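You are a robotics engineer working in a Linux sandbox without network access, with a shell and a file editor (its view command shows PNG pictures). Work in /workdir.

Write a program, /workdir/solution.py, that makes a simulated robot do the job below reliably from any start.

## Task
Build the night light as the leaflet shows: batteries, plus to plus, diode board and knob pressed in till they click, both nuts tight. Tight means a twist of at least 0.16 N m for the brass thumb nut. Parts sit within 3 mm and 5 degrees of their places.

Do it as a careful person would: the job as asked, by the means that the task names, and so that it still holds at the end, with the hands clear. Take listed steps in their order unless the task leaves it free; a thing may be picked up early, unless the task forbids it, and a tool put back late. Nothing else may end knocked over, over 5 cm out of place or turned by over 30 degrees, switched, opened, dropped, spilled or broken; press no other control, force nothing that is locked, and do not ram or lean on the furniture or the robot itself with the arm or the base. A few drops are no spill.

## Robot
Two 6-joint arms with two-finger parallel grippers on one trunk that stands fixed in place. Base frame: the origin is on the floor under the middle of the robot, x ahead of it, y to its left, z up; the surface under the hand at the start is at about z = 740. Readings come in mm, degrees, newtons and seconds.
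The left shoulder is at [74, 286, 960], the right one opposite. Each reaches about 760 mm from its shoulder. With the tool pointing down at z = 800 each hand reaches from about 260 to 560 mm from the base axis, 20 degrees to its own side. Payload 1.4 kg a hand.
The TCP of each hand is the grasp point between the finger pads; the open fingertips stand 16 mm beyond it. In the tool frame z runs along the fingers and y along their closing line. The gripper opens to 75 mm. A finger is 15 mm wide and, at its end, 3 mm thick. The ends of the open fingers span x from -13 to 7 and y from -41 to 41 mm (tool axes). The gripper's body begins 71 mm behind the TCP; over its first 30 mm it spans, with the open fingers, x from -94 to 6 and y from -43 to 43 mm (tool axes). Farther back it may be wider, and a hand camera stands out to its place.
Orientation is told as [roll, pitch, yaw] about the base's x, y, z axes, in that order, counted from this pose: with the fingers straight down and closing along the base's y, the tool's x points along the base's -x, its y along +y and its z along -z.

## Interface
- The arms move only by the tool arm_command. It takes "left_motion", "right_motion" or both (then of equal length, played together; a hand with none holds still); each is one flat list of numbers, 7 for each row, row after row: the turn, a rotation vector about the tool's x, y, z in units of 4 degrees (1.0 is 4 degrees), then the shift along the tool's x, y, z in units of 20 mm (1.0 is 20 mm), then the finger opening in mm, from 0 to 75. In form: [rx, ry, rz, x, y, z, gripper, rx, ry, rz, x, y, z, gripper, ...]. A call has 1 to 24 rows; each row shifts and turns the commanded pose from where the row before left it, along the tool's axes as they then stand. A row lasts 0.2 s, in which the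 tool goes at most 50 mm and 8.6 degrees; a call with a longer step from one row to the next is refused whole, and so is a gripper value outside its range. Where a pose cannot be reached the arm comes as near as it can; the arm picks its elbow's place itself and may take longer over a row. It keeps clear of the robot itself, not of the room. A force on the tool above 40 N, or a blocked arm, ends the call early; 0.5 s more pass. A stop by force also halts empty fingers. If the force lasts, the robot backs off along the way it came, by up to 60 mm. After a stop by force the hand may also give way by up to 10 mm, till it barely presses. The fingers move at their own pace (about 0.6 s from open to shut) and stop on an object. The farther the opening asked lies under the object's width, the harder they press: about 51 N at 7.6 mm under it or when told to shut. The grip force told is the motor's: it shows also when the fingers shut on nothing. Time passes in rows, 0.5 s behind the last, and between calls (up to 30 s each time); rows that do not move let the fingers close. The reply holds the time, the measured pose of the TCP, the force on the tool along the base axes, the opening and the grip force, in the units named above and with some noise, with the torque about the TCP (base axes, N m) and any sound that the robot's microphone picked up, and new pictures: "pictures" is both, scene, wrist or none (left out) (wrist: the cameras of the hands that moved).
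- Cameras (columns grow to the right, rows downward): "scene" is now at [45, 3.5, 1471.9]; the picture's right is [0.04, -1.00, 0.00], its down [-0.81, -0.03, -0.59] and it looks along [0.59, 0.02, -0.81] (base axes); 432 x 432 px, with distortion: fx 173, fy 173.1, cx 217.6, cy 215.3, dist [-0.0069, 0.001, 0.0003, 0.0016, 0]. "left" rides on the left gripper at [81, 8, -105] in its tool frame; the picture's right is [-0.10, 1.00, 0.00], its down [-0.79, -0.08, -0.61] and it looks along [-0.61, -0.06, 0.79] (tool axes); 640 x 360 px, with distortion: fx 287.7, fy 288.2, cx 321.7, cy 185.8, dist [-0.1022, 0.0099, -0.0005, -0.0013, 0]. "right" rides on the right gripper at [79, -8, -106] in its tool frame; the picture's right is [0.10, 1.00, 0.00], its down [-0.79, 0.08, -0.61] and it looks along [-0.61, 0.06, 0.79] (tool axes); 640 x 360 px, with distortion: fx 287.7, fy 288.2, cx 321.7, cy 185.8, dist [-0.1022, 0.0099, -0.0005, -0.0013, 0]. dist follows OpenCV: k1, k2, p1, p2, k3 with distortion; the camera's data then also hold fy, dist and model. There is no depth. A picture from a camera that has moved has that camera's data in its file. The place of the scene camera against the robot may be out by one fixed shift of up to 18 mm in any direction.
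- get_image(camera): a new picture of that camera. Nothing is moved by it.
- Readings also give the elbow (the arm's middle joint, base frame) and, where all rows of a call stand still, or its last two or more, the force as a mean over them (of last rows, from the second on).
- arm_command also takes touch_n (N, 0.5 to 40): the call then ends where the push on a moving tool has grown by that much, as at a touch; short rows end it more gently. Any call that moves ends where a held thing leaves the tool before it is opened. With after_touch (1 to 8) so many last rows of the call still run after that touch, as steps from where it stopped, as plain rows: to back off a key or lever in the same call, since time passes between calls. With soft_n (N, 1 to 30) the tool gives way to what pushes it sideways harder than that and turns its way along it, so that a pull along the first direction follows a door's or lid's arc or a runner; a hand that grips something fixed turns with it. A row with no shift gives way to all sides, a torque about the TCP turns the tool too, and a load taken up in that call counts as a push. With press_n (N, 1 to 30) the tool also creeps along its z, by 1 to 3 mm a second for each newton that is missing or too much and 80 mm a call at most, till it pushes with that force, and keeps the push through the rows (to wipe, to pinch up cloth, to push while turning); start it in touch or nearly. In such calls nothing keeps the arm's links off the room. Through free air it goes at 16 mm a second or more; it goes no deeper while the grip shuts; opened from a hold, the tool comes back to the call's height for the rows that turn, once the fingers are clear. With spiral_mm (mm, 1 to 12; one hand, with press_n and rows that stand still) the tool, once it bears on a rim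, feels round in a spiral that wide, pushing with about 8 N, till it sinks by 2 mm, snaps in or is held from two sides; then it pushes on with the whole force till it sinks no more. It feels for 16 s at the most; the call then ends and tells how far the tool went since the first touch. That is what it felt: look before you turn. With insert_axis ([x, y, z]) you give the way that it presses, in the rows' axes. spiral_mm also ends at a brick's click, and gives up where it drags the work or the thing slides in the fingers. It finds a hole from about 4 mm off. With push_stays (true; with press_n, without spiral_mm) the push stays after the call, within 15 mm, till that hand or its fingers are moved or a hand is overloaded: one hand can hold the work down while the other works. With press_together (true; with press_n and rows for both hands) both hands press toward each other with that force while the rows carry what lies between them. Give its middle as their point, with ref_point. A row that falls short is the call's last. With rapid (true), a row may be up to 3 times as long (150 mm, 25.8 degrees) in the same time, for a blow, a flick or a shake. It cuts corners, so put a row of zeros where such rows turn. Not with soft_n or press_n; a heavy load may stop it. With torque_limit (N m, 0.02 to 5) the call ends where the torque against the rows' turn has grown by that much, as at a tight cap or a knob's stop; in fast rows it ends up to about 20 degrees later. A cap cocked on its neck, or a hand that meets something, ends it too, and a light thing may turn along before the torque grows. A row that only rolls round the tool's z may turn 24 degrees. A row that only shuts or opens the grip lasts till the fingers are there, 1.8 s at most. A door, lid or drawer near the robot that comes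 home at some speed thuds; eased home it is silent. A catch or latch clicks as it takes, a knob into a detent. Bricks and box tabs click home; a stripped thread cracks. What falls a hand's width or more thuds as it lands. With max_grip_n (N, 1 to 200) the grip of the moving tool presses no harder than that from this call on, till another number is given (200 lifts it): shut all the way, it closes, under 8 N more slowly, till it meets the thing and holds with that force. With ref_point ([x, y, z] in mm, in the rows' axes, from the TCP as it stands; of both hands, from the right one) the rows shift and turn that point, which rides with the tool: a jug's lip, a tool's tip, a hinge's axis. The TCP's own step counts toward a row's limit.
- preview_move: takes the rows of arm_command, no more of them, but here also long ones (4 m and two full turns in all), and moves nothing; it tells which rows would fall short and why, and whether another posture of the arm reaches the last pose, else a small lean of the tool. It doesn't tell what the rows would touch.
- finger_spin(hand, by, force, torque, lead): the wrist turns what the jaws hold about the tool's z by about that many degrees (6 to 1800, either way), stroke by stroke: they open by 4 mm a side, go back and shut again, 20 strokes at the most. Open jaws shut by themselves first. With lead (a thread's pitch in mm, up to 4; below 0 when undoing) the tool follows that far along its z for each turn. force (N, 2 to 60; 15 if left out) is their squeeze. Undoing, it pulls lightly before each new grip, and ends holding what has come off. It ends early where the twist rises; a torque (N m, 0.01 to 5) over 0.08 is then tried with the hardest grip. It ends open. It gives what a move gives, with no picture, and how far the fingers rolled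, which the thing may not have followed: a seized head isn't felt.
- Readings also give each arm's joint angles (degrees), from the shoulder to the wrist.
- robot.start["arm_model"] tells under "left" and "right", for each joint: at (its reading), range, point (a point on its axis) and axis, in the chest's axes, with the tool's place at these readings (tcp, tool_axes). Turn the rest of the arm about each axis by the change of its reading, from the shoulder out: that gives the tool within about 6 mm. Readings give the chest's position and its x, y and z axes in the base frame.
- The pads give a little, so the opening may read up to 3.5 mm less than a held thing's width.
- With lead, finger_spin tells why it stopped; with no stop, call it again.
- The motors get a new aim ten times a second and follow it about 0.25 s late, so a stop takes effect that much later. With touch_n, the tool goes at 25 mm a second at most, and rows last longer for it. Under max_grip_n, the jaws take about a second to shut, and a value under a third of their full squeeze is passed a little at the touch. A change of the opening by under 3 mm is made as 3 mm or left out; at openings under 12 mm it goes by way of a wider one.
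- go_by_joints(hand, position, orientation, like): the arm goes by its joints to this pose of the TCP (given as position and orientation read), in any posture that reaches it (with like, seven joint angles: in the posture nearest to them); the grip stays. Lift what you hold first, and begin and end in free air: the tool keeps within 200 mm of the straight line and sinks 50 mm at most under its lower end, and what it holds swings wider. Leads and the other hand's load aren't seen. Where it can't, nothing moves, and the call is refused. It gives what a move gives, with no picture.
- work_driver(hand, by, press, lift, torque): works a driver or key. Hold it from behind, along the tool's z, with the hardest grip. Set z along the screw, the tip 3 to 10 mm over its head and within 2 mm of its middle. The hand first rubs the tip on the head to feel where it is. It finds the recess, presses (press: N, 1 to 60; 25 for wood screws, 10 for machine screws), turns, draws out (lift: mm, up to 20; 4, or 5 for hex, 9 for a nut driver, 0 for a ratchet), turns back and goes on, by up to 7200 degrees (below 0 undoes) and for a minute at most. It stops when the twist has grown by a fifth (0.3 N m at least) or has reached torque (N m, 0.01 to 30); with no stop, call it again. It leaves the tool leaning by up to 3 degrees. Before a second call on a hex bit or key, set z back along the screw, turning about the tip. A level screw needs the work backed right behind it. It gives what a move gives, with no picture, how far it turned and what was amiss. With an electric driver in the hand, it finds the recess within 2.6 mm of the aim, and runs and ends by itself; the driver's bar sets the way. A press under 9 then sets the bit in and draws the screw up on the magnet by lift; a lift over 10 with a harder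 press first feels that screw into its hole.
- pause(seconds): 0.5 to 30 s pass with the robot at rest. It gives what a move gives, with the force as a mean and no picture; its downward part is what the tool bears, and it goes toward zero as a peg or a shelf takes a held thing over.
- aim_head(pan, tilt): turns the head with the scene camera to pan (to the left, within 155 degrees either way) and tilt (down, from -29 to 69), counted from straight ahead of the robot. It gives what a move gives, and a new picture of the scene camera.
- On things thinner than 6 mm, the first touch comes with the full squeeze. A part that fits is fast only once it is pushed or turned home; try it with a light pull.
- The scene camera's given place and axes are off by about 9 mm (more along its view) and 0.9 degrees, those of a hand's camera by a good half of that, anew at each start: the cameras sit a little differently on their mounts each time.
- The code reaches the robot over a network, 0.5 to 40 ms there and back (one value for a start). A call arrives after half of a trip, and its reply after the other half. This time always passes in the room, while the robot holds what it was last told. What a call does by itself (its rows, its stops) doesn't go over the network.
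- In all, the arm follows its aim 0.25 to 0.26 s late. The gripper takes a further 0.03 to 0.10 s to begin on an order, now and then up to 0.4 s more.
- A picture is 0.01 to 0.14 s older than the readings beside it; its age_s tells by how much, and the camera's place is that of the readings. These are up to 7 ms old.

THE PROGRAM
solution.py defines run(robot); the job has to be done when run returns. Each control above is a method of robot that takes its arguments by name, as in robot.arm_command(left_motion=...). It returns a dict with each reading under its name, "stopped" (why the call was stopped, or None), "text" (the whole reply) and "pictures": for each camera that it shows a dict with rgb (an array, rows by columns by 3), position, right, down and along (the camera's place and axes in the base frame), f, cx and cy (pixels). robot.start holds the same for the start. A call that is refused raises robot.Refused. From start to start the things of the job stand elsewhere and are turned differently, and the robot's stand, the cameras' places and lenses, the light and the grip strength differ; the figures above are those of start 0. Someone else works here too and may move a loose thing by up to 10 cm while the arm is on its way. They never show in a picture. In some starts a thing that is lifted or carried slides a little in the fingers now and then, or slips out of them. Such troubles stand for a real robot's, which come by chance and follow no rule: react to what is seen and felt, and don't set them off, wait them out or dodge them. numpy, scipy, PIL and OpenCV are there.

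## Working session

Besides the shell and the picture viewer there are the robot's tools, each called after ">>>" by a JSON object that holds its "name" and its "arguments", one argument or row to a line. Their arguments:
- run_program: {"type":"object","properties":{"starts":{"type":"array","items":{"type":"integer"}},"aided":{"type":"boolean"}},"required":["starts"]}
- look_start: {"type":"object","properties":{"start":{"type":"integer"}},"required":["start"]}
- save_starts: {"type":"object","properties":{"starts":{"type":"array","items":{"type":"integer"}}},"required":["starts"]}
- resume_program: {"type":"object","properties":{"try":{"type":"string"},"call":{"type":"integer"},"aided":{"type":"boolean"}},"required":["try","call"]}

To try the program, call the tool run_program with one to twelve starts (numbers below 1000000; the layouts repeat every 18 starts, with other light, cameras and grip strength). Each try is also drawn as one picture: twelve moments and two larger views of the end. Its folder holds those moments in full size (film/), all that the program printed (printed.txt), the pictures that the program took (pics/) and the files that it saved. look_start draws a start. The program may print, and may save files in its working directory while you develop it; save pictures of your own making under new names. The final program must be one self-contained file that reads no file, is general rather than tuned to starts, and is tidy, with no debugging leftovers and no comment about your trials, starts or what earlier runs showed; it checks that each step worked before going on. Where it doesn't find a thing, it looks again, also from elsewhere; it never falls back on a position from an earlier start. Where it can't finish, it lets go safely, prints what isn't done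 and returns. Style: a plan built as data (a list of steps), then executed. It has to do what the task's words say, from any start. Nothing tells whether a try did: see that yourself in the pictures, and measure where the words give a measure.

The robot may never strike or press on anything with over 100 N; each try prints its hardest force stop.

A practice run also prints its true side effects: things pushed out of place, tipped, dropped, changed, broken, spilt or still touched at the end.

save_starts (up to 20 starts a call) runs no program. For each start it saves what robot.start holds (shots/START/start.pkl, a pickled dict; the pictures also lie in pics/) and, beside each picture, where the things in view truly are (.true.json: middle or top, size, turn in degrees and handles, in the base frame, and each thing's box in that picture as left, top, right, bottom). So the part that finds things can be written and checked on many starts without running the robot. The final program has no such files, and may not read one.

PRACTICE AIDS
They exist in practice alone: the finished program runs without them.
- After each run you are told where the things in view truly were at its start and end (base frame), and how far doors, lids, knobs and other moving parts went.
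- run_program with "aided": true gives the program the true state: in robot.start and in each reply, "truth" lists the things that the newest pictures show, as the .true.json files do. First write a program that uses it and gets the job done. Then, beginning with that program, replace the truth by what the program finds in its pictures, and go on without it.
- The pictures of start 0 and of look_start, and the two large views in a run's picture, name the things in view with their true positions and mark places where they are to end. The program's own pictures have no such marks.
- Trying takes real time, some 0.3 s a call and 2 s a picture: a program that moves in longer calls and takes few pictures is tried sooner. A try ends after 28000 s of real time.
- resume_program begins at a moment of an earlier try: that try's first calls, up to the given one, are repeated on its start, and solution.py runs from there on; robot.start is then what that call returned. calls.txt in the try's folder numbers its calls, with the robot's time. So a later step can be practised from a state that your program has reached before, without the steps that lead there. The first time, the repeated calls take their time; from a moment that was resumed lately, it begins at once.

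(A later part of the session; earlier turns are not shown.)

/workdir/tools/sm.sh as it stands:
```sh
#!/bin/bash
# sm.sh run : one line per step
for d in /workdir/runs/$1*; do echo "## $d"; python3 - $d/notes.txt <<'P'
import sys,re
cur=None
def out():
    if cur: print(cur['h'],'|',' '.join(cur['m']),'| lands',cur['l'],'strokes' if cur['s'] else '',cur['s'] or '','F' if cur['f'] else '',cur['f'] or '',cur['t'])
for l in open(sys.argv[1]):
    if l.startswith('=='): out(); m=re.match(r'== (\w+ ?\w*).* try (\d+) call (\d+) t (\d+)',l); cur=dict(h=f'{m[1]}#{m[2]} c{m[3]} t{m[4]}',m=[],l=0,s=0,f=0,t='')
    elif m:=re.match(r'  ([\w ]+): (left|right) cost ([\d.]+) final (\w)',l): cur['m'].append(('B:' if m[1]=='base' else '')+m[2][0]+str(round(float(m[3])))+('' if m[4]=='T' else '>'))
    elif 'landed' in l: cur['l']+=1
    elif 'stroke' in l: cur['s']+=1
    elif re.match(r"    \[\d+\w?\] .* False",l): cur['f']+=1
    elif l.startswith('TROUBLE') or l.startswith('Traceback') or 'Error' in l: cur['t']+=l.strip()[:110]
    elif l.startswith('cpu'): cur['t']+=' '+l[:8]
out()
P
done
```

>>> {"name": "run_program", "arguments": {
  "starts": [72,74,75,76,78,79,81,82,84,85,87,88],
  "aided": true
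}}

```text
start 72: the program ran to its end; ended at 1144 s after 693 calls; force stops 0; side effects: none; picture: runs/037_start72/film.png
truly, at the start (base frame, mm): night light base middle [466.0, 14.0, 769.0], turned 51.0 degrees; walnut frame middle [386.0, 297.0, 761.0], turned 121.0 degrees; white acrylic frame middle [588.0, 418.0, 754.0], turned 116.0 degrees; slotted top plate middle [487.0, 338.0, 761.0], turned -76.0 degrees; orange acrylic pane middle [523.0, -229.0, 775.0], turned -90.0 degrees; green acrylic pane middle [598.0, -357.0, 793.0], turned -90.0 degrees; blue acrylic pane middle [598.0, -229.0, 810.0], turned -90.0 degrees; diode board middle [339.0, -364.0, 745.0], turned -78.0 degrees; dimmer knob middle [375.0, -150.0, 747.0], turned -57.0 degrees; blue battery middle [439.0, -167.0, 753.0], turned 103.0 degrees; blue battery middle [456.0, -270.0, 753.0], turned 18.0 degrees; brass thumb nut middle [664.0, -342.0, 747.0], turned 71.0 degrees; brass thumb nut middle [449.0, -429.0, 753.0], turned -174.0 degrees; pane parts board middle [503.0, -295.0, 750.0], turned -90.0 degrees; frame parts board middle [487.0, 338.0, 748.0], turned -76.0 degrees
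truly, at the end (base frame, mm): night light base middle [444.0, -28.0, 769.0], turned 150.0 degrees; walnut frame middle [445.0, -28.0, 763.0], turned -30.0 degrees; white acrylic frame middle [444.0, -27.0, 773.0], turned -30.0 degrees; slotted top plate middle [444.0, -27.0, 783.0], turned 150.0 degrees; orange acrylic pane middle [418.0, 7.0, 799.0], turned 150.0 degrees; green acrylic pane middle [410.0, -7.0, 817.0], turned 150.0 degrees; blue acrylic pane middle [402.0, -21.0, 834.0], turned 150.0 degrees; brass thumb nut middle [534.0, -80.0, 795.0], turned 9.0 degrees; brass thumb nut middle [354.0, 25.0, 795.0], turned 160.0 degrees; frame parts board middle [487.0, 338.0, 748.0], turned -76.0 degrees; pane parts board middle [472.0, -290.0, 750.0], turned -93.0 degrees
green pane: the right arm does not reach that far
The night light is built.

start 74: the program ran to its end; ended at 1312 s after 852 calls; force stops 0; side effects: none; picture: runs/037_start74/film.png
truly, at the start (base frame, mm): night light base middle [347.0, 91.0, 769.0], turned -137.0 degrees; walnut frame middle [213.0, 494.0, 755.0], turned -83.0 degrees; white acrylic frame middle [435.0, 442.0, 758.0], turned -72.0 degrees; slotted top plate middle [327.0, 400.0, 761.0], turned -89.0 degrees; orange acrylic pane middle [373.0, -179.0, 775.0], turned -90.0 degrees; green acrylic pane middle [448.0, -307.0, 793.0], turned -90.0 degrees; blue acrylic pane middle [448.0, -179.0, 810.0], turned -90.0 degrees; diode board middle [218.0, -297.0, 750.0], turned -7.0 degrees; dimmer knob middle [218.0, -151.0, 751.0], turned -57.0 degrees; blue battery middle [244.0, -203.0, 753.0], turned 160.0 degrees; blue battery middle [273.0, -70.0, 747.0], turned 2.0 degrees; brass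 thumb nut middle [514.0, -279.0, 747.0], turned 73.0 degrees; brass thumb nut middle [331.0, -281.0, 753.0], turned -62.0 degrees; night light leaflet middle [659.0, 34.0, 873.0], turned -92.0 degrees; pane parts board middle [353.0, -245.0, 750.0], turned -90.0 degrees; frame parts board middle [327.0, 400.0, 748.0], turned -89.0 degrees
truly, at the end (base frame, mm): night light base middle [351.0, 48.0, 769.0], turned 120.0 degrees; walnut frame middle [351.0, 48.0, 763.0], turned 120.0 degrees; white acrylic frame middle [351.0, 48.0, 773.0], turned -60.0 degrees; slotted top plate middle [351.0, 48.0, 783.0], turned 120.0 degrees; orange acrylic pane middle [344.0, 91.0, 799.0], turned 120.0 degrees; green acrylic pane middle [331.0, 83.0, 817.0], turned 120.0 degrees; blue acrylic pane middle [317.0, 75.0, 834.0], turned 120.0 degrees; dimmer knob middle [363.0, 27.0, 797.0], turned 64.0 degrees; brass thumb nut middle [299.0, 138.0, 795.0], turned 40.0 degrees; brass thumb nut middle [404.0, -42.0, 795.0], turned 54.0 degrees; frame parts board middle [327.0, 400.0, 748.0], turned -89.0 degrees; pane parts board middle [353.0, -245.0, 750.0], turned -90.0 degrees
second battery, plus to plus: the battery is not where it was
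The night light is built.

start 75: the program ran to its end; ended at 1097 s after 673 calls; force stops 0; side effects: none; picture: runs/037_start75/film.png
truly, at the start (base frame, mm): night light base middle [482.0, 1.0, 769.0], turned -159.0 degrees; walnut frame middle [397.0, 324.0, 755.0], turned -99.0 degrees; white acrylic frame middle [614.0, 367.0, 756.0], turned 79.0 degrees; slotted top plate middle [516.0, 347.0, 761.0], turned -95.0 degrees; orange acrylic pane middle [523.0, -229.0, 775.0], turned -90.0 degrees; green acrylic pane middle [598.0, -357.0, 793.0], turned -90.0 degrees; blue acrylic pane middle [598.0, -229.0, 810.0], turned -90.0 degrees; diode board middle [450.0, -340.0, 751.0], turned 142.0 degrees; dimmer knob middle [444.0, -244.0, 753.0], turned -93.0 degrees; blue battery middle [442.0, -162.0, 753.0], turned 62.0 degrees; blue battery middle [403.0, -205.0, 753.0], turned -90.0 degrees; brass thumb nut middle [372.0, -448.0, 747.0], turned -57.0 degrees; brass thumb nut middle [340.0, -349.0, 747.0], turned -166.0 degrees; frame parts board middle [516.0, 347.0, 748.0], turned -95.0 degrees; pane parts board middle [503.0, -295.0, 750.0], turned -90.0 degrees
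truly, at the end (base frame, mm): night light base middle [380.0, 3.0, 769.0], turned 89.0 degrees; walnut frame middle [380.0, 3.0, 763.0], turned 89.0 degrees; white acrylic frame middle [379.0, 2.0, 773.0], turned 89.0 degrees; slotted top plate middle [379.0, 3.0, 783.0], turned 89.0 degrees; blue acrylic pane middle [364.0, 43.0, 834.0], turned 89.0 degrees; diode board middle [380.0, 43.0, 763.0], turned -91.0 degrees; dimmer knob middle [379.0, -21.0, 797.0], turned -2.0 degrees; brass thumb nut middle [381.0, 107.0, 795.0], turned -11.0 degrees; brass thumb nut middle [378.0, -101.0, 795.0], turned -60.0 degrees; frame parts board middle [513.0, 346.0, 748.0], turned -95.0 degrees; pane parts board middle [473.0, -290.0, 750.0], turned -93.0 degrees
first nut: the nut is not where it was
The night light is built.

start 76: the program ran to its end; ended at 1174 s after 718 calls; force stops 0; side effects: none; picture: runs/037_start76/film.png
truly, at the start (base frame, mm): night light base middle [412.0, 142.0, 769.0], turned 155.0 degrees; walnut frame middle [326.0, 485.0, 760.0], turned -93.0 degrees; white acrylic frame middle [550.0, 528.0, 755.0], turned -85.0 degrees; slotted top plate middle [433.0, 468.0, 761.0], turned -93.0 degrees; orange acrylic pane middle [458.0, -134.0, 775.0], turned -84.0 degrees; green acrylic pane middle [547.0, -253.0, 793.0], turned -84.0 degrees; blue acrylic pane middle [533.0, -126.0, 810.0], turned -84.0 degrees; diode board middle [353.0, -315.0, 751.0], turned 92.0 degrees; dimmer knob middle [331.0, -175.0, 753.0], turned -175.0 degrees; blue battery middle [419.0, -190.0, 753.0], turned 91.0 degrees; blue battery middle [337.0, -123.0, 753.0], turned -84.0 degrees; brass thumb nut middle [357.0, -225.0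, 753.0], turned -142.0 degrees; brass thumb nut middle [414.0, -263.0, 753.0], turned -62.0 degrees; pane parts board middle [446.0, -202.0, 750.0], turned -84.0 degrees; frame parts board middle [433.0, 468.0, 748.0], turned -93.0 degrees; night light leaflet middle [753.0, 93.0, 873.0], turned -87.0 degrees
truly, at the end (base frame, mm): night light base middle [328.0, 75.0, 769.0], turned 90.0 degrees; walnut frame middle [328.0, 75.0, 763.0], turned 90.0 degrees; white acrylic frame middle [328.0, 75.0, 773.0], turned 90.0 degrees; slotted top plate middle [328.0, 76.0, 783.0], turned 90.0 degrees; blue acrylic pane middle [312.0, 116.0, 834.0], turned 90.0 degrees; diode board middle [328.0, 115.0, 763.0], turned 90.0 degrees; dimmer knob middle [328.0, 51.0, 797.0], turned -85.0 degrees; brass thumb nut middle [328.0, -29.0, 795.0], turned -13.0 degrees; brass thumb nut middle [329.0, 179.0, 795.0], turned 117.0 degrees; frame parts board middle [433.0, 468.0, 748.0], turned -93.0 degrees; pane parts board middle [446.0, -202.0, 750.0], turned -84.0 degrees
blue pane: the fingers do not get down to the blue pane
The night light is built.

start 78: the program ran to its end; ended at 1338 s after 819 calls; force stops 0; side effects: none; picture: runs/037_start78/film.png
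truly, at the start (base frame, mm): night light base middle [447.0, 39.0, 769.0], turned 137.0 degrees; walnut frame middle [366.0, 334.0, 761.0], turned 80.0 degrees; white acrylic frame middle [587.0, 385.0, 758.0], turned -68.0 degrees; slotted top plate middle [477.0, 323.0, 761.0], turned -86.0 degrees; orange acrylic pane middle [523.0, -229.0, 775.0], turned -90.0 degrees; green acrylic pane middle [598.0, -357.0, 793.0], turned -90.0 degrees; blue acrylic pane middle [598.0, -229.0, 810.0], turned -90.0 degrees; diode board middle [354.0, -425.0, 749.0], turned 76.0 degrees; blue battery middle [337.0, -272.0, 747.0], turned -83.0 degrees; blue battery middle [405.0, -174.0, 753.0], turned 22.0 degrees; brass thumb nut middle [657.0, -334.0, 747.0], turned 159.0 degrees; brass thumb nut middle [665.0, -421.0, 747.0], turned -72.0 degrees; pane parts board middle [503.0, -295.0, 750.0], turned -90.0 degrees; frame parts board middle [477.0, 323.0, 748.0], turned -86.0 degrees
truly, at the end (base frame, mm): night light base middle [368.0, 3.0, 769.0], turned 90.0 degrees; walnut frame middle [368.0, 3.0, 763.0], turned -90.0 degrees; white acrylic frame middle [368.0, 3.0, 773.0], turned -90.0 degrees; slotted top plate middle [368.0, 4.0, 783.0], turned 89.0 degrees; orange acrylic pane middle [385.0, 43.0, 799.0], turned 89.0 degrees; green acrylic pane middle [368.0, 43.0, 817.0], turned 89.0 degrees; blue acrylic pane middle [353.0, 44.0, 834.0], turned 89.0 degrees; dimmer knob middle [368.0, -21.0, 797.0], turned -155.0 degrees; brass thumb nut middle [369.0, 107.0, 795.0], turned -19.0 degrees; brass thumb nut middle [368.0, -101.0, 795.0], turned 45.0 degrees; frame parts board middle [477.0, 323.0, 748.0], turned -86.0 degrees; pane parts board middle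 [471.0, -290.0, 750.0], turned -93.0 degrees
second battery, plus to plus: the battery does not sit in the hand as it should
white frame: the fingers have not closed on the white frame
first nut: the nut is not where it was
The night light is built.

start 79: the program ran to its end; ended at 1275 s after 831 calls; force stops 0; side effects: none; picture: runs/037_start79/film.png
truly, at the start (base frame, mm): night light base middle [472.0, 153.0, 769.0], turned 131.0 degrees; walnut frame middle [421.0, 585.0, 761.0], turned -94.0 degrees; white acrylic frame middle [634.0, 550.0, 755.0], turned -73.0 degrees; slotted top plate middle [518.0, 489.0, 761.0], turned -90.0 degrees; orange acrylic pane middle [523.0, -79.0, 775.0], turned -90.0 degrees; green acrylic pane middle [598.0, -207.0, 793.0], turned -90.0 degrees; blue acrylic pane middle [598.0, -79.0, 810.0], turned -90.0 degrees; diode board middle [460.0, -226.0, 751.0], turned 116.0 degrees; dimmer knob middle [463.0, -22.0, 753.0], turned 88.0 degrees; blue battery middle [377.0, -25.0, 753.0], turned 155.0 degrees; blue battery middle [393.0, -116.0, 753.0], turned 156.0 degrees; brass thumb nut middle [344.0, -286.0, 747.0], turned -102.0 degrees; brass thumb nut middle [334.0, -166.0, 747.0], turned -50.0 degrees; pane parts board middle [503.0, -145.0, 750.0], turned -90.0 degrees; frame parts board middle [518.0, 489.0, 748.0], turned -90.0 degrees
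truly, at the end (base frame, mm): night light base middle [404.0, 140.0, 769.0], turned -164.0 degrees; walnut frame middle [404.0, 140.0, 763.0], turned -163.0 degrees; white acrylic frame middle [404.0, 140.0, 773.0], turned -163.0 degrees; slotted top plate middle [403.0, 140.0, 783.0], turned -164.0 degrees; orange acrylic pane middle [361.0, 144.0, 799.0], turned -164.0 degrees; green acrylic pane middle [365.0, 129.0, 817.0], turned -164.0 degrees; blue acrylic pane middle [369.0, 113.0, 834.0], turned -164.0 degrees; dimmer knob middle [427.0, 147.0, 797.0], turned -76.0 degrees; brass thumb nut middle [504.0, 169.0, 795.0], turned 83.0 degrees; brass thumb nut middle [304.0, 111.0, 795.0], turned -69.0 degrees; frame parts board middle [512.0, 487.0, 748.0], turned -89.0 degrees; pane parts board middle [474.0, -143.0, 750.0], turned -93.0 degrees
first battery, plus to plus: the left arm has stopped short: stopped in row 15 (left hand): the held thing left the tool; the commanded pose is now the measured one
The night light is built.

start 81: the program ran to its end; ended at 1137 s after 731 calls; force stops 0; side effects: none; picture: runs/037_start81/film.png
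truly, at the start (base frame, mm): night light base middle [392.0, 24.0, 769.0], turned -111.0 degrees; walnut frame middle [383.0, 331.0, 761.0], turned -89.0 degrees; white acrylic frame middle [585.0, 403.0, 756.0], turned 81.0 degrees; slotted top plate middle [473.0, 333.0, 761.0], turned -89.0 degrees; orange acrylic pane middle [473.0, -229.0, 775.0], turned -90.0 degrees; green acrylic pane middle [548.0, -357.0, 793.0], turned -90.0 degrees; blue acrylic pane middle [548.0, -229.0, 810.0], turned -90.0 degrees; diode board middle [342.0, -410.0, 751.0], turned -25.0 degrees; dimmer knob middle [426.0, -150.0, 750.0], turned 168.0 degrees; blue battery middle [340.0, -188.0, 753.0], turned -173.0 degrees; blue battery middle [361.0, -259.0, 753.0], turned 47.0 degrees; brass thumb nut middle [290.0, -311.0, 747.0], turned 103.0 degrees; pane parts board middle [453.0, -295.0, 750.0], turned -90.0 degrees; frame parts board middle [473.0, 333.0, 748.0], turned -89.0 degrees
truly, at the end (base frame, mm): night light base middle [392.0, 27.0, 769.0], turned -110.0 degrees; walnut frame middle [393.0, 27.0, 763.0], turned 70.0 degrees; white acrylic frame middle [393.0, 27.0, 773.0], turned -110.0 degrees; slotted top plate middle [392.0, 27.0, 783.0], turned -110.0 degrees; orange acrylic pane middle [363.0, -5.0, 799.0], turned -110.0 degrees; green acrylic pane middle [378.0, -10.0, 817.0], turned -110.0 degrees; blue acrylic pane middle [393.0, -16.0, 834.0], turned -111.0 degrees; dimmer knob middle [401.0, 50.0, 797.0], turned -3.0 degrees; brass thumb nut middle [356.0, -70.0, 795.0], turned 176.0 degrees; brass thumb nut middle [429.0, 125.0, 795.0], turned 106.0 degrees; frame parts board middle [472.0, 333.0, 748.0], turned -89.0 degrees; pane parts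 board middle [453.0, -295.0, 750.0], turned -90.0 degrees
diode board: the right arm has stopped short: stopped in row 5 (right hand): the held thing left the tool; the commanded pose is now the measured one
top plate: the left arm has stopped short: stopped in row 5 (left hand): the held thing left the tool; the commanded pose is now the measured one
The night light is built.

start 82: the program ran to its end; ended at 1413 s after 962 calls; force stops 0; side effects: none; picture: runs/037_start82/film.png
truly, at the start (base frame, mm): night light base middle [507.0, 39.0, 769.0], turned 25.0 degrees; walnut frame middle [426.0, 285.0, 761.0], turned -89.0 degrees; white acrylic frame middle [606.0, 287.0, 761.0], turned -89.0 degrees; slotted top plate middle [516.0, 286.0, 761.0], turned -89.0 degrees; orange acrylic pane middle [523.0, -229.0, 775.0], turned -90.0 degrees; green acrylic pane middle [598.0, -357.0, 793.0], turned -90.0 degrees; blue acrylic pane middle [598.0, -229.0, 810.0], turned -90.0 degrees; diode board middle [367.0, -451.0, 745.0], turned 177.0 degrees; dimmer knob middle [366.0, -285.0, 751.0], turned 72.0 degrees; blue battery middle [491.0, -180.0, 753.0], turned -92.0 degrees; blue battery middle [400.0, -163.0, 753.0], turned -27.0 degrees; brass thumb nut middle [468.0, -340.0, 753.0], turned 90.0 degrees; brass thumb nut middle [384.0, -352.0, 753.0], turned 66.0 degrees; frame parts board middle [516.0, 286.0, 748.0], turned -89.0 degrees; pane parts board middle [503.0, -295.0, 750.0], turned -90.0 degrees
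truly, at the end (base frame, mm): night light base middle [412.0, -3.0, 769.0], turned -88.0 degrees; walnut frame middle [412.0, -3.0, 763.0], turned 92.0 degrees; white acrylic frame middle [412.0, -3.0, 773.0], turned -88.0 degrees; slotted top plate middle [412.0, -3.0, 783.0], turned -88.0 degrees; orange acrylic pane middle [397.0, -44.0, 799.0], turned -88.0 degrees; green acrylic pane middle [413.0, -43.0, 817.0], turned -88.0 degrees; blue acrylic pane middle [429.0, -43.0, 834.0], turned -88.0 degrees; dimmer knob middle [411.0, 21.0, 797.0], turned 13.0 degrees; brass thumb nut middle [416.0, -107.0, 795.0], turned 172.0 degrees; brass thumb nut middle [408.0, 101.0, 795.0], turned 108.0 degrees; pane parts board middle [470.0, -290.0, 750.0], turned -93.0 degrees; frame parts board middle [521.0, 286.0, 748.0], turned -89.0 degrees
second battery, plus to plus: the battery does not find its way into its place
white frame: the fingers do not get down to the white frame
The night light is built.

start 84: the program ran to its end; ended at 998 s after 629 calls; force stops 0; side effects: none; picture: runs/037_start84/film.png
truly, at the start (base frame, mm): night light base middle [349.0, 76.0, 769.0], turned 172.0 degrees; walnut frame middle [288.0, 472.0, 756.0], turned -68.0 degrees; white acrylic frame middle [503.0, 440.0, 761.0], turned -89.0 degrees; slotted top plate middle [413.0, 421.0, 761.0], turned -85.0 degrees; orange acrylic pane middle [423.0, -129.0, 775.0], turned -90.0 degrees; green acrylic pane middle [498.0, -257.0, 793.0], turned -90.0 degrees; blue acrylic pane middle [498.0, -129.0, 810.0], turned -90.0 degrees; diode board middle [303.0, -334.0, 750.0], turned -113.0 degrees; dimmer knob middle [387.0, -115.0, 753.0],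 turned 19.0 degrees; blue battery middle [353.0, -105.0, 753.0], turned -90.0 degrees; blue battery middle [297.0, -49.0, 751.0], turned 89.0 degrees; brass thumb nut middle [546.0, -315.0, 747.0], turned -101.0 degrees; brass thumb nut middle [234.0, -216.0, 747.0], turned -68.0 degrees; frame parts board middle [413.0, 421.0, 748.0], turned -85.0 degrees; pane parts board middle [403.0, -195.0, 750.0], turned -90.0 degrees; night light leaflet middle [663.0, 45.0, 873.0], turned -86.0 degrees
truly, at the end (base frame, mm): night light base middle [387.0, 105.0, 769.0], turned -117.0 degrees; walnut frame middle [387.0, 106.0, 763.0], turned -117.0 degrees; white acrylic frame middle [387.0, 105.0, 773.0], turned -117.0 degrees; slotted top plate middle [387.0, 105.0, 783.0], turned -117.0 degrees; orange acrylic pane middle [355.0, 77.0, 799.0], turned -117.0 degrees; green acrylic pane middle [369.0, 70.0, 817.0], turned -117.0 degrees; blue acrylic pane middle [383.0, 62.0, 834.0], turned -117.0 degrees; diode board middle [369.0, 70.0, 763.0], turned -117.0 degrees; dimmer knob middle [398.0, 127.0, 797.0], turned -68.0 degrees; brass thumb nut middle [434.0, 198.0, 795.0], turned -43.0 degrees; brass thumb nut middle [340.0, 12.0, 795.0], turned 144.0 degrees; frame parts board middle [413.0, 421.0, 748.0], turned -85.0 degrees; pane parts board middle [403.0, -195.0, 750.0], turned -90.0 degrees
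The night light is built.

start 85: the program ran to its end; ended at 1213 s after 784 calls; force stops 0; side effects: none; picture: runs/037_start85/film.png
truly, at the start (base frame, mm): night light base middle [453.0, -36.0, 769.0], turned -67.0 degrees; walnut frame middle [423.0, 274.0, 761.0], turned -83.0 degrees; white acrylic frame middle [602.0, 296.0, 761.0], turned -83.0 degrees; slotted top plate middle [505.0, 363.0, 760.0], turned 88.0 degrees; orange acrylic pane middle [523.0, -279.0, 775.0], turned -90.0 degrees; green acrylic pane middle [598.0, -407.0, 793.0], turned -90.0 degrees; blue acrylic pane middle [598.0, -279.0, 810.0], turned -90.0 degrees; diode board middle [347.0, -395.0, 749.0], turned -116.0 degrees; dimmer knob middle [487.0, -311.0, 753.0], turned 95.0 degrees; blue battery middle [448.0, -223.0, 753.0], turned -141.0 degrees; blue battery middle [384.0, -287.0, 753.0], turned 163.0 degrees; brass thumb nut middle [647.0, -409.0, 747.0], turned -84.0 degrees; brass thumb nut middle [475.0, -435.0, 753.0], turned -126.0 degrees; frame parts board middle [512.0, 285.0, 748.0], turned -83.0 degrees; pane parts board middle [503.0, -345.0, 750.0], turned -90.0 degrees
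truly, at the end (base frame, mm): night light base middle [455.0, -38.0, 769.0], turned -67.0 degrees; walnut frame middle [455.0, -37.0, 763.0], turned -67.0 degrees; white acrylic frame middle [455.0, -37.0, 773.0], turned 113.0 degrees; slotted top plate middle [455.0, -37.0, 783.0], turned -67.0 degrees; orange acrylic pane middle [456.0, -81.0, 799.0], turned -67.0 degrees; green acrylic pane middle [471.0, -74.0, 817.0], turned -67.0 degrees; blue acrylic pane middle [485.0, -68.0, 834.0], turned -67.0 degrees; diode board middle [471.0, -74.0, 763.0], turned 113.0 degrees; dimmer knob middle [446.0, -16.0, 797.0], turned 27.0 degrees; brass thumb nut middle [414.0, 58.0, 795.0], turned 32.0 degrees; brass thumb nut middle [496.0, -133.0, 795.0], turned -21.0 degrees; pane parts board middle [470.0, -341.0, 750.0], turned -93.0 degrees; frame parts board middle [512.0, 285.0, 748.0], turned -83.0 degrees
white frame: the fingers do not come round the white frame
white frame: the left arm does not reach that far
The night light is built.

start 87: the program ran to its end; ended at 1484 s after 872 calls; force stops 0; side effects: none; picture: runs/037_start87/film.png
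truly, at the start (base frame, mm): night light base middle [413.0, 6.0, 769.0], turned 96.0 degrees; walnut frame middle [334.0, 362.0, 759.0], turned 103.0 degrees; white acrylic frame middle [592.0, 453.0, 753.0], turned 88.0 degrees; slotted top plate middle [486.0, 353.0, 761.0], turned 93.0 degrees; orange acrylic pane middle [473.0, -229.0, 775.0], turned -90.0 degrees; green acrylic pane middle [548.0, -357.0, 793.0], turned -90.0 degrees; blue acrylic pane middle [548.0, -229.0, 810.0], turned -90.0 degrees; diode board middle [321.0, -424.0, 750.0], turned 121.0 degrees; dimmer knob middle [400.0, -274.0, 753.0], turned 150.0 degrees; blue battery middle [442.0, -250.0, 753.0], turned -87.0 degrees; blue battery middle [353.0, -205.0, 753.0], turned -90.0 degrees; brass thumb nut middle [614.0, -408.0, 747.0], turned 148.0 degrees; brass thumb nut middle [441.0, -428.0, 753.0], turned 62.0 degrees; frame parts board middle [465.0, 367.0, 748.0], turned -89.0 degrees; pane parts board middle [453.0, -295.0, 750.0], turned -90.0 degrees
truly, at the end (base frame, mm): night light base middle [397.0, -4.0, 769.0], turned -60.0 degrees; walnut frame middle [397.0, -4.0, 763.0], turned 120.0 degrees; white acrylic frame middle [397.0, -4.0, 773.0], turned -60.0 degrees; slotted top plate middle [396.0, -4.0, 783.0], turned -60.0 degrees; orange acrylic pane middle [402.0, -47.0, 799.0], turned -60.0 degrees; green acrylic pane middle [416.0, -38.0, 817.0], turned -60.0 degrees; blue acrylic pane middle [430.0, -30.0, 834.0], turned -60.0 degrees; diode board middle [417.0, -38.0, 763.0], turned -60.0 degrees; dimmer knob middle [385.0, 17.0, 797.0], turned 89.0 degrees; brass thumb nut middle [344.0, 86.0, 795.0], turned 97.0 degrees; brass thumb nut middle [449.0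, -94.0, 795.0], turned -69.0 degrees; frame parts board middle [465.0, 367.0, 748.0], turned -89.0 degrees; pane parts board middle [453.0, -295.0, 750.0], turned -90.0 degrees
white frame: the left arm has stopped short: stopped in row 4 (left hand): the held thing left the tool; the commanded pose is now the measured one
white frame: the fingers do not get down to the white frame
white frame: the fingers have not closed on the white frame
white frame: the fingers have not closed on the white frame
top plate: the left arm has stopped short: stopped in row 11 (left hand): the held thing left the tool; the commanded pose is now the measured one
The night light is built.

start 88: the program ran to its end; ended at 1401 s after 857 calls; force stops 0; side effects: none; picture: runs/037_start88/film.png
truly, at the start (base frame, mm): night light base middle [460.0, 33.0, 769.0], turned 6.0 degrees; walnut frame middle [367.0, 319.0, 753.0], turned 97.0 degrees; white acrylic frame middle [634.0, 453.0, 753.0], turned 101.0 degrees; slotted top plate middle [485.0, 453.0, 759.0], turned -78.0 degrees; orange acrylic pane middle [523.0, -179.0, 775.0], turned -90.0 degrees; green acrylic pane middle [598.0, -307.0, 793.0], turned -90.0 degrees; blue acrylic pane middle [598.0, -179.0, 810.0], turned -90.0 degrees; diode board middle [386.0, -384.0, 751.0], turned 83.0 degrees; dimmer knob middle [419.0, -207.0, 753.0], turned 120.0 degrees; blue battery middle [453.0, -115.0, 753.0], turned -93.0 degrees; blue battery middle [389.0, -126.0, 753.0], turned -156.0 degrees; brass thumb nut middle [377.0, -284.0, 753.0], turned -58.0 degrees; brass thumb nut middle [462.0, -395.0, 747.0], turned 86.0 degrees; pane parts board middle [503.0, -245.0, 750.0], turned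 -90.0 degrees; frame parts board middle [500.0, 398.0, 748.0], turned -87.0 degrees
truly, at the end (base frame, mm): night light base middle [370.0, 54.0, 769.0], turned -89.0 degrees; walnut frame middle [370.0, 54.0, 763.0], turned -89.0 degrees; white acrylic frame middle [370.0, 54.0, 773.0], turned 91.0 degrees; slotted top plate middle [370.0, 54.0, 783.0], turned -89.0 degrees; orange acrylic pane middle [355.0, 14.0, 799.0], turned -89.0 degrees; green acrylic pane middle [371.0, 14.0, 817.0], turned -89.0 degrees; blue acrylic pane middle [387.0, 15.0, 834.0], turned -89.0 degrees; dimmer knob middle [370.0, 78.0, 797.0], turned 31.0 degrees; brass thumb nut middle [372.0, -50.0, 795.0], turned 26.0 degrees; brass thumb nut middle [368.0, 158.0, 795.0], turned -45.0 degrees; frame parts board middle [500.0, 398.0, 748.0], turned -87.0 degrees; pane parts board middle [469.0, -244.0, 750.0], turned -92.0 degrees
white frame: the fingers have not closed on the white frame
orange pane: the right arm has stopped short: out of reach
blue pane: the right arm does not reach that far
blue pane: the blue pane does not stand in its slot
The night light is built.
```

View /workdir/runs/037_start88/film.png

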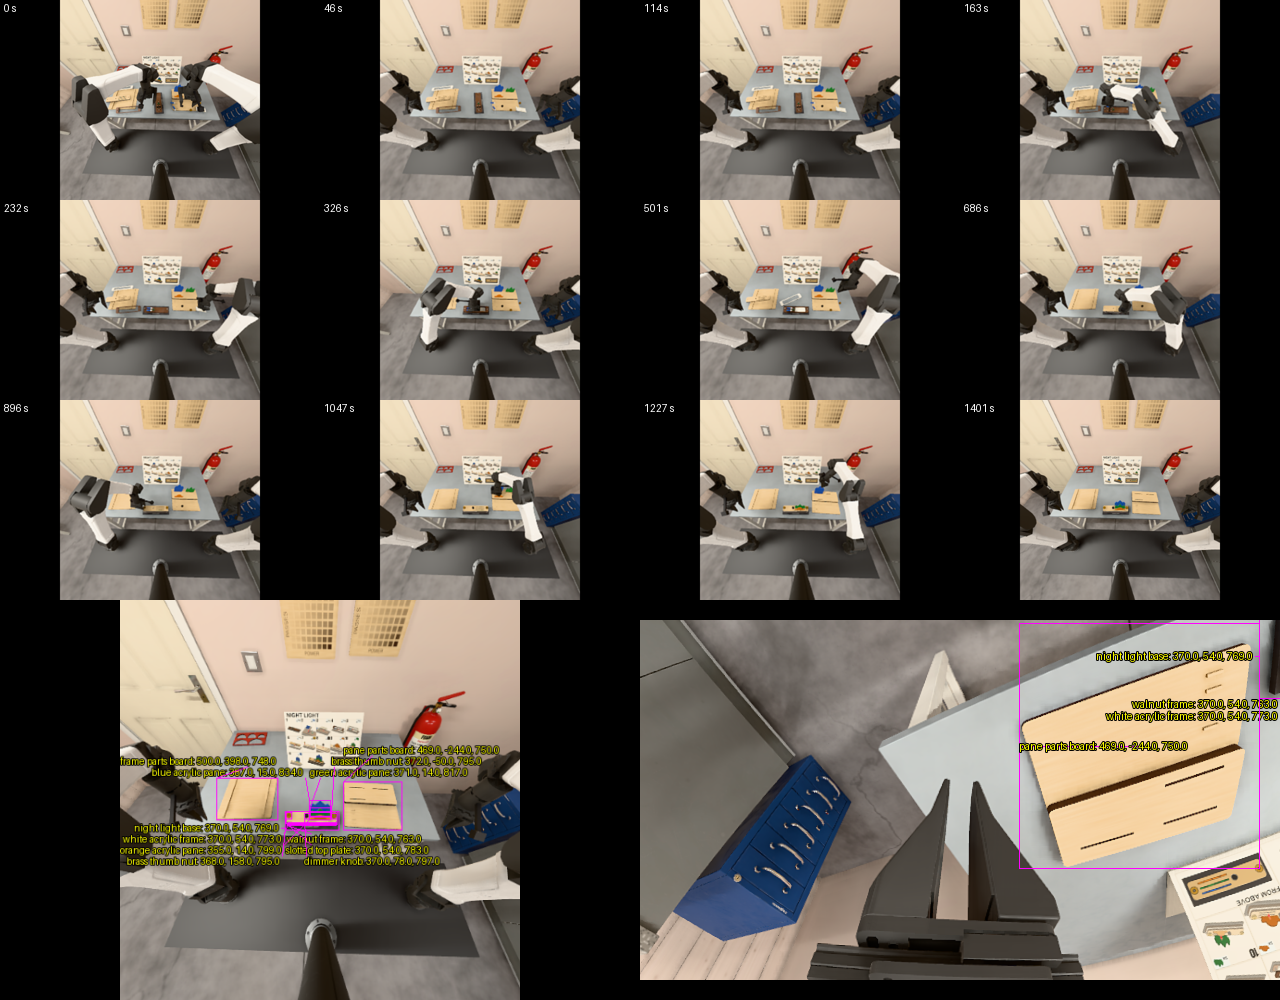

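```bash
cd /workdir; tools/sm.sh 037 | grep -v "| lands 1 *\(strokes 1[012]\)\? *\(cpu ....\)\?$" | cut -c1-170
```

```text
## /workdir/runs/037_start72
second battery#0 c65 t141 | B:l0 r3 | lands 2   F 1 
top plate#0 c244 t437 | l2 | lands 2     
green pane#0 c583 t972 | r6> r4 | lands 0     TROUBLE call 607: the right arm does not reach that far
## /workdir/runs/037_start74
second battery#0 c107 t212 | r11> l3 | lands 0   F 1 TROUBLE call 133: the battery is not where it was
orange pane#0 c644 t1052 | r2 | lands 4     
## /workdir/runs/037_start75
first nut#0 c272 t452 | r8> | lands 0   F 1 TROUBLE call 276: the nut is not where it was
## /workdir/runs/037_start76
second battery#0 c108 t219 | r3 | lands 2     
white frame#0 c236 t402 | l16> l1 | lands 1   F 1 
blue pane#0 c658 t1071 | r5 | lands 0     TROUBLE call 667: the fingers do not get down to the blue pane
## /workdir/runs/037_start78
second battery#0 c83 t170 | r3 | lands 0   F 1 TROUBLE call 94: the battery does not sit in the hand as it should
white frame#0 c200 t370 | l5 | lands 0     TROUBLE call 208: the fingers have not closed on the white frame
top plate#0 c262 t482 | l2 | lands 2     
first nut#0 c318 t550 | r13> l0 | lands 0   F 1 TROUBLE call 340: the nut is not where it was
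second nut#0 c451 t783 | r14> r0 | lands 2 strokes 11   
orange pane#0 c617 t1048 | r1 | lands 5     
## /workdir/runs/037_start79
first battery#0 c0 t0 | B:l0 | lands 0     TROUBLE call 51: the left arm has stopped short: stopped in row 15 (left hand): the held thing left the tool; 
walnut frame#0 c167 t294 | l1 | lands 2     
orange pane#0 c551 t894 | r4 | lands 2     
green pane#0 c626 t1001 | r6> r6 | lands 3     
blue pane#0 c745 t1158 | r12 | lands 2   F 1  cpu 199.
## /workdir/runs/037_start81
diode board#0 c120 t222 | r0 | lands 0     TROUBLE call 132: the right arm has stopped short: stopped in row 5 (right hand): the held thing left the tool
top plate#0 c261 t448 | l2 | lands 0     TROUBLE call 271: the left arm has stopped short: stopped in row 5 (left hand): the held thing left the tool; 
blue pane#0 c639 t1021 | r15 | lands 3      cpu 200.
## /workdir/runs/037_start82
second battery#0 c75 t148 | B:l2 r14> r3 | lands 9   F 1 TROUBLE call 339: the battery does not find its way into its place
white frame#0 c468 t665 | l17> l1 | lands 0   F 1 TROUBLE call 496: the fingers do not get down to the white frame
## /workdir/runs/037_start84
## /workdir/runs/037_start85
first battery#0 c0 t0 | r3 | lands 1   F 1 
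second battery#0 c71 t145 | r3 | lands 2     
diode board#0 c128 t224 | r1 | lands 4     
white frame#0 c286 t437 | l7 | lands 0     TROUBLE call 291: the fingers do not come round the white frame
white frame#1 c291 t454 | l10 | lands 0     TROUBLE call 298: the left arm does not reach that far
## /workdir/runs/037_start87
diode board#0 c135 t241 | r1 | lands 2     
white frame#0 c232 t380 | l17> | lands 0     TROUBLE call 245: the left arm has stopped short: stopped in row 4 (left hand): the held thing left the tool; 
white frame#1 c245 t405 | l19> | lands 0     TROUBLE call 262: the fingers do not get down to the white frame
white frame#2 c262 t438 | l17> l1 | lands 0     TROUBLE call 296: the fingers have not closed on the white frame
white frame#3 c296 t503 | l1 | lands 0     TROUBLE call 391: the fingers have not closed on the white frame
top plate#0 c425 t819 | l2 | lands 0     TROUBLE call 435: the left arm has stopped short: stopped in row 11 (left hand): the held thing left the tool;
first nut#0 c477 t899 | r1 | lands 1 strokes 13   
## /workdir/runs/037_start88
white frame#0 c197 t332 | l22> l1 | lands 0   F 1 TROUBLE call 232: the fingers have not closed on the white frame
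white frame#1 c232 t414 | l4 | lands 2     
first nut#0 c348 t623 | r0 | lands 2 strokes 11   
orange pane#0 c607 t1036 | r0 | lands 2     TROUBLE call 649: the right arm has stopped short: out of reach
blue pane#0 c739 t1219 | r13 | lands 0     TROUBLE call 743: the right arm does not reach that far
blue pane#1 c743 t1228 | r6> r6> r17 | lands 1     TROUBLE call 820: the blue pane does not stand in its slot
```

```bash
cd /workdir; ls; wc -l src/*.py; ls runs | tail -15
```

```text
__pycache__
fits
pics
runs
shots
solution.py
src
src_032
src_034
src_035
src_037
start0
tools
view
   207 src/m1_geometry.py
   153 src/m2_shapes.py
   150 src/m3_parts.py
   449 src/m4_belief.py
   157 src/m5_arm.py
   320 src/m6_planner.py
   231 src/m7_search.py
   398 src/m8_job.py
   475 src/m9_plan.py
    70 src/z_debug.py
  2610 total
035_start68
036_start60
036_start61
037_start72
037_start74
037_start75
037_start76
037_start78
037_start79
037_start81
037_start82
037_start84
037_start85
037_start87
037_start88
```

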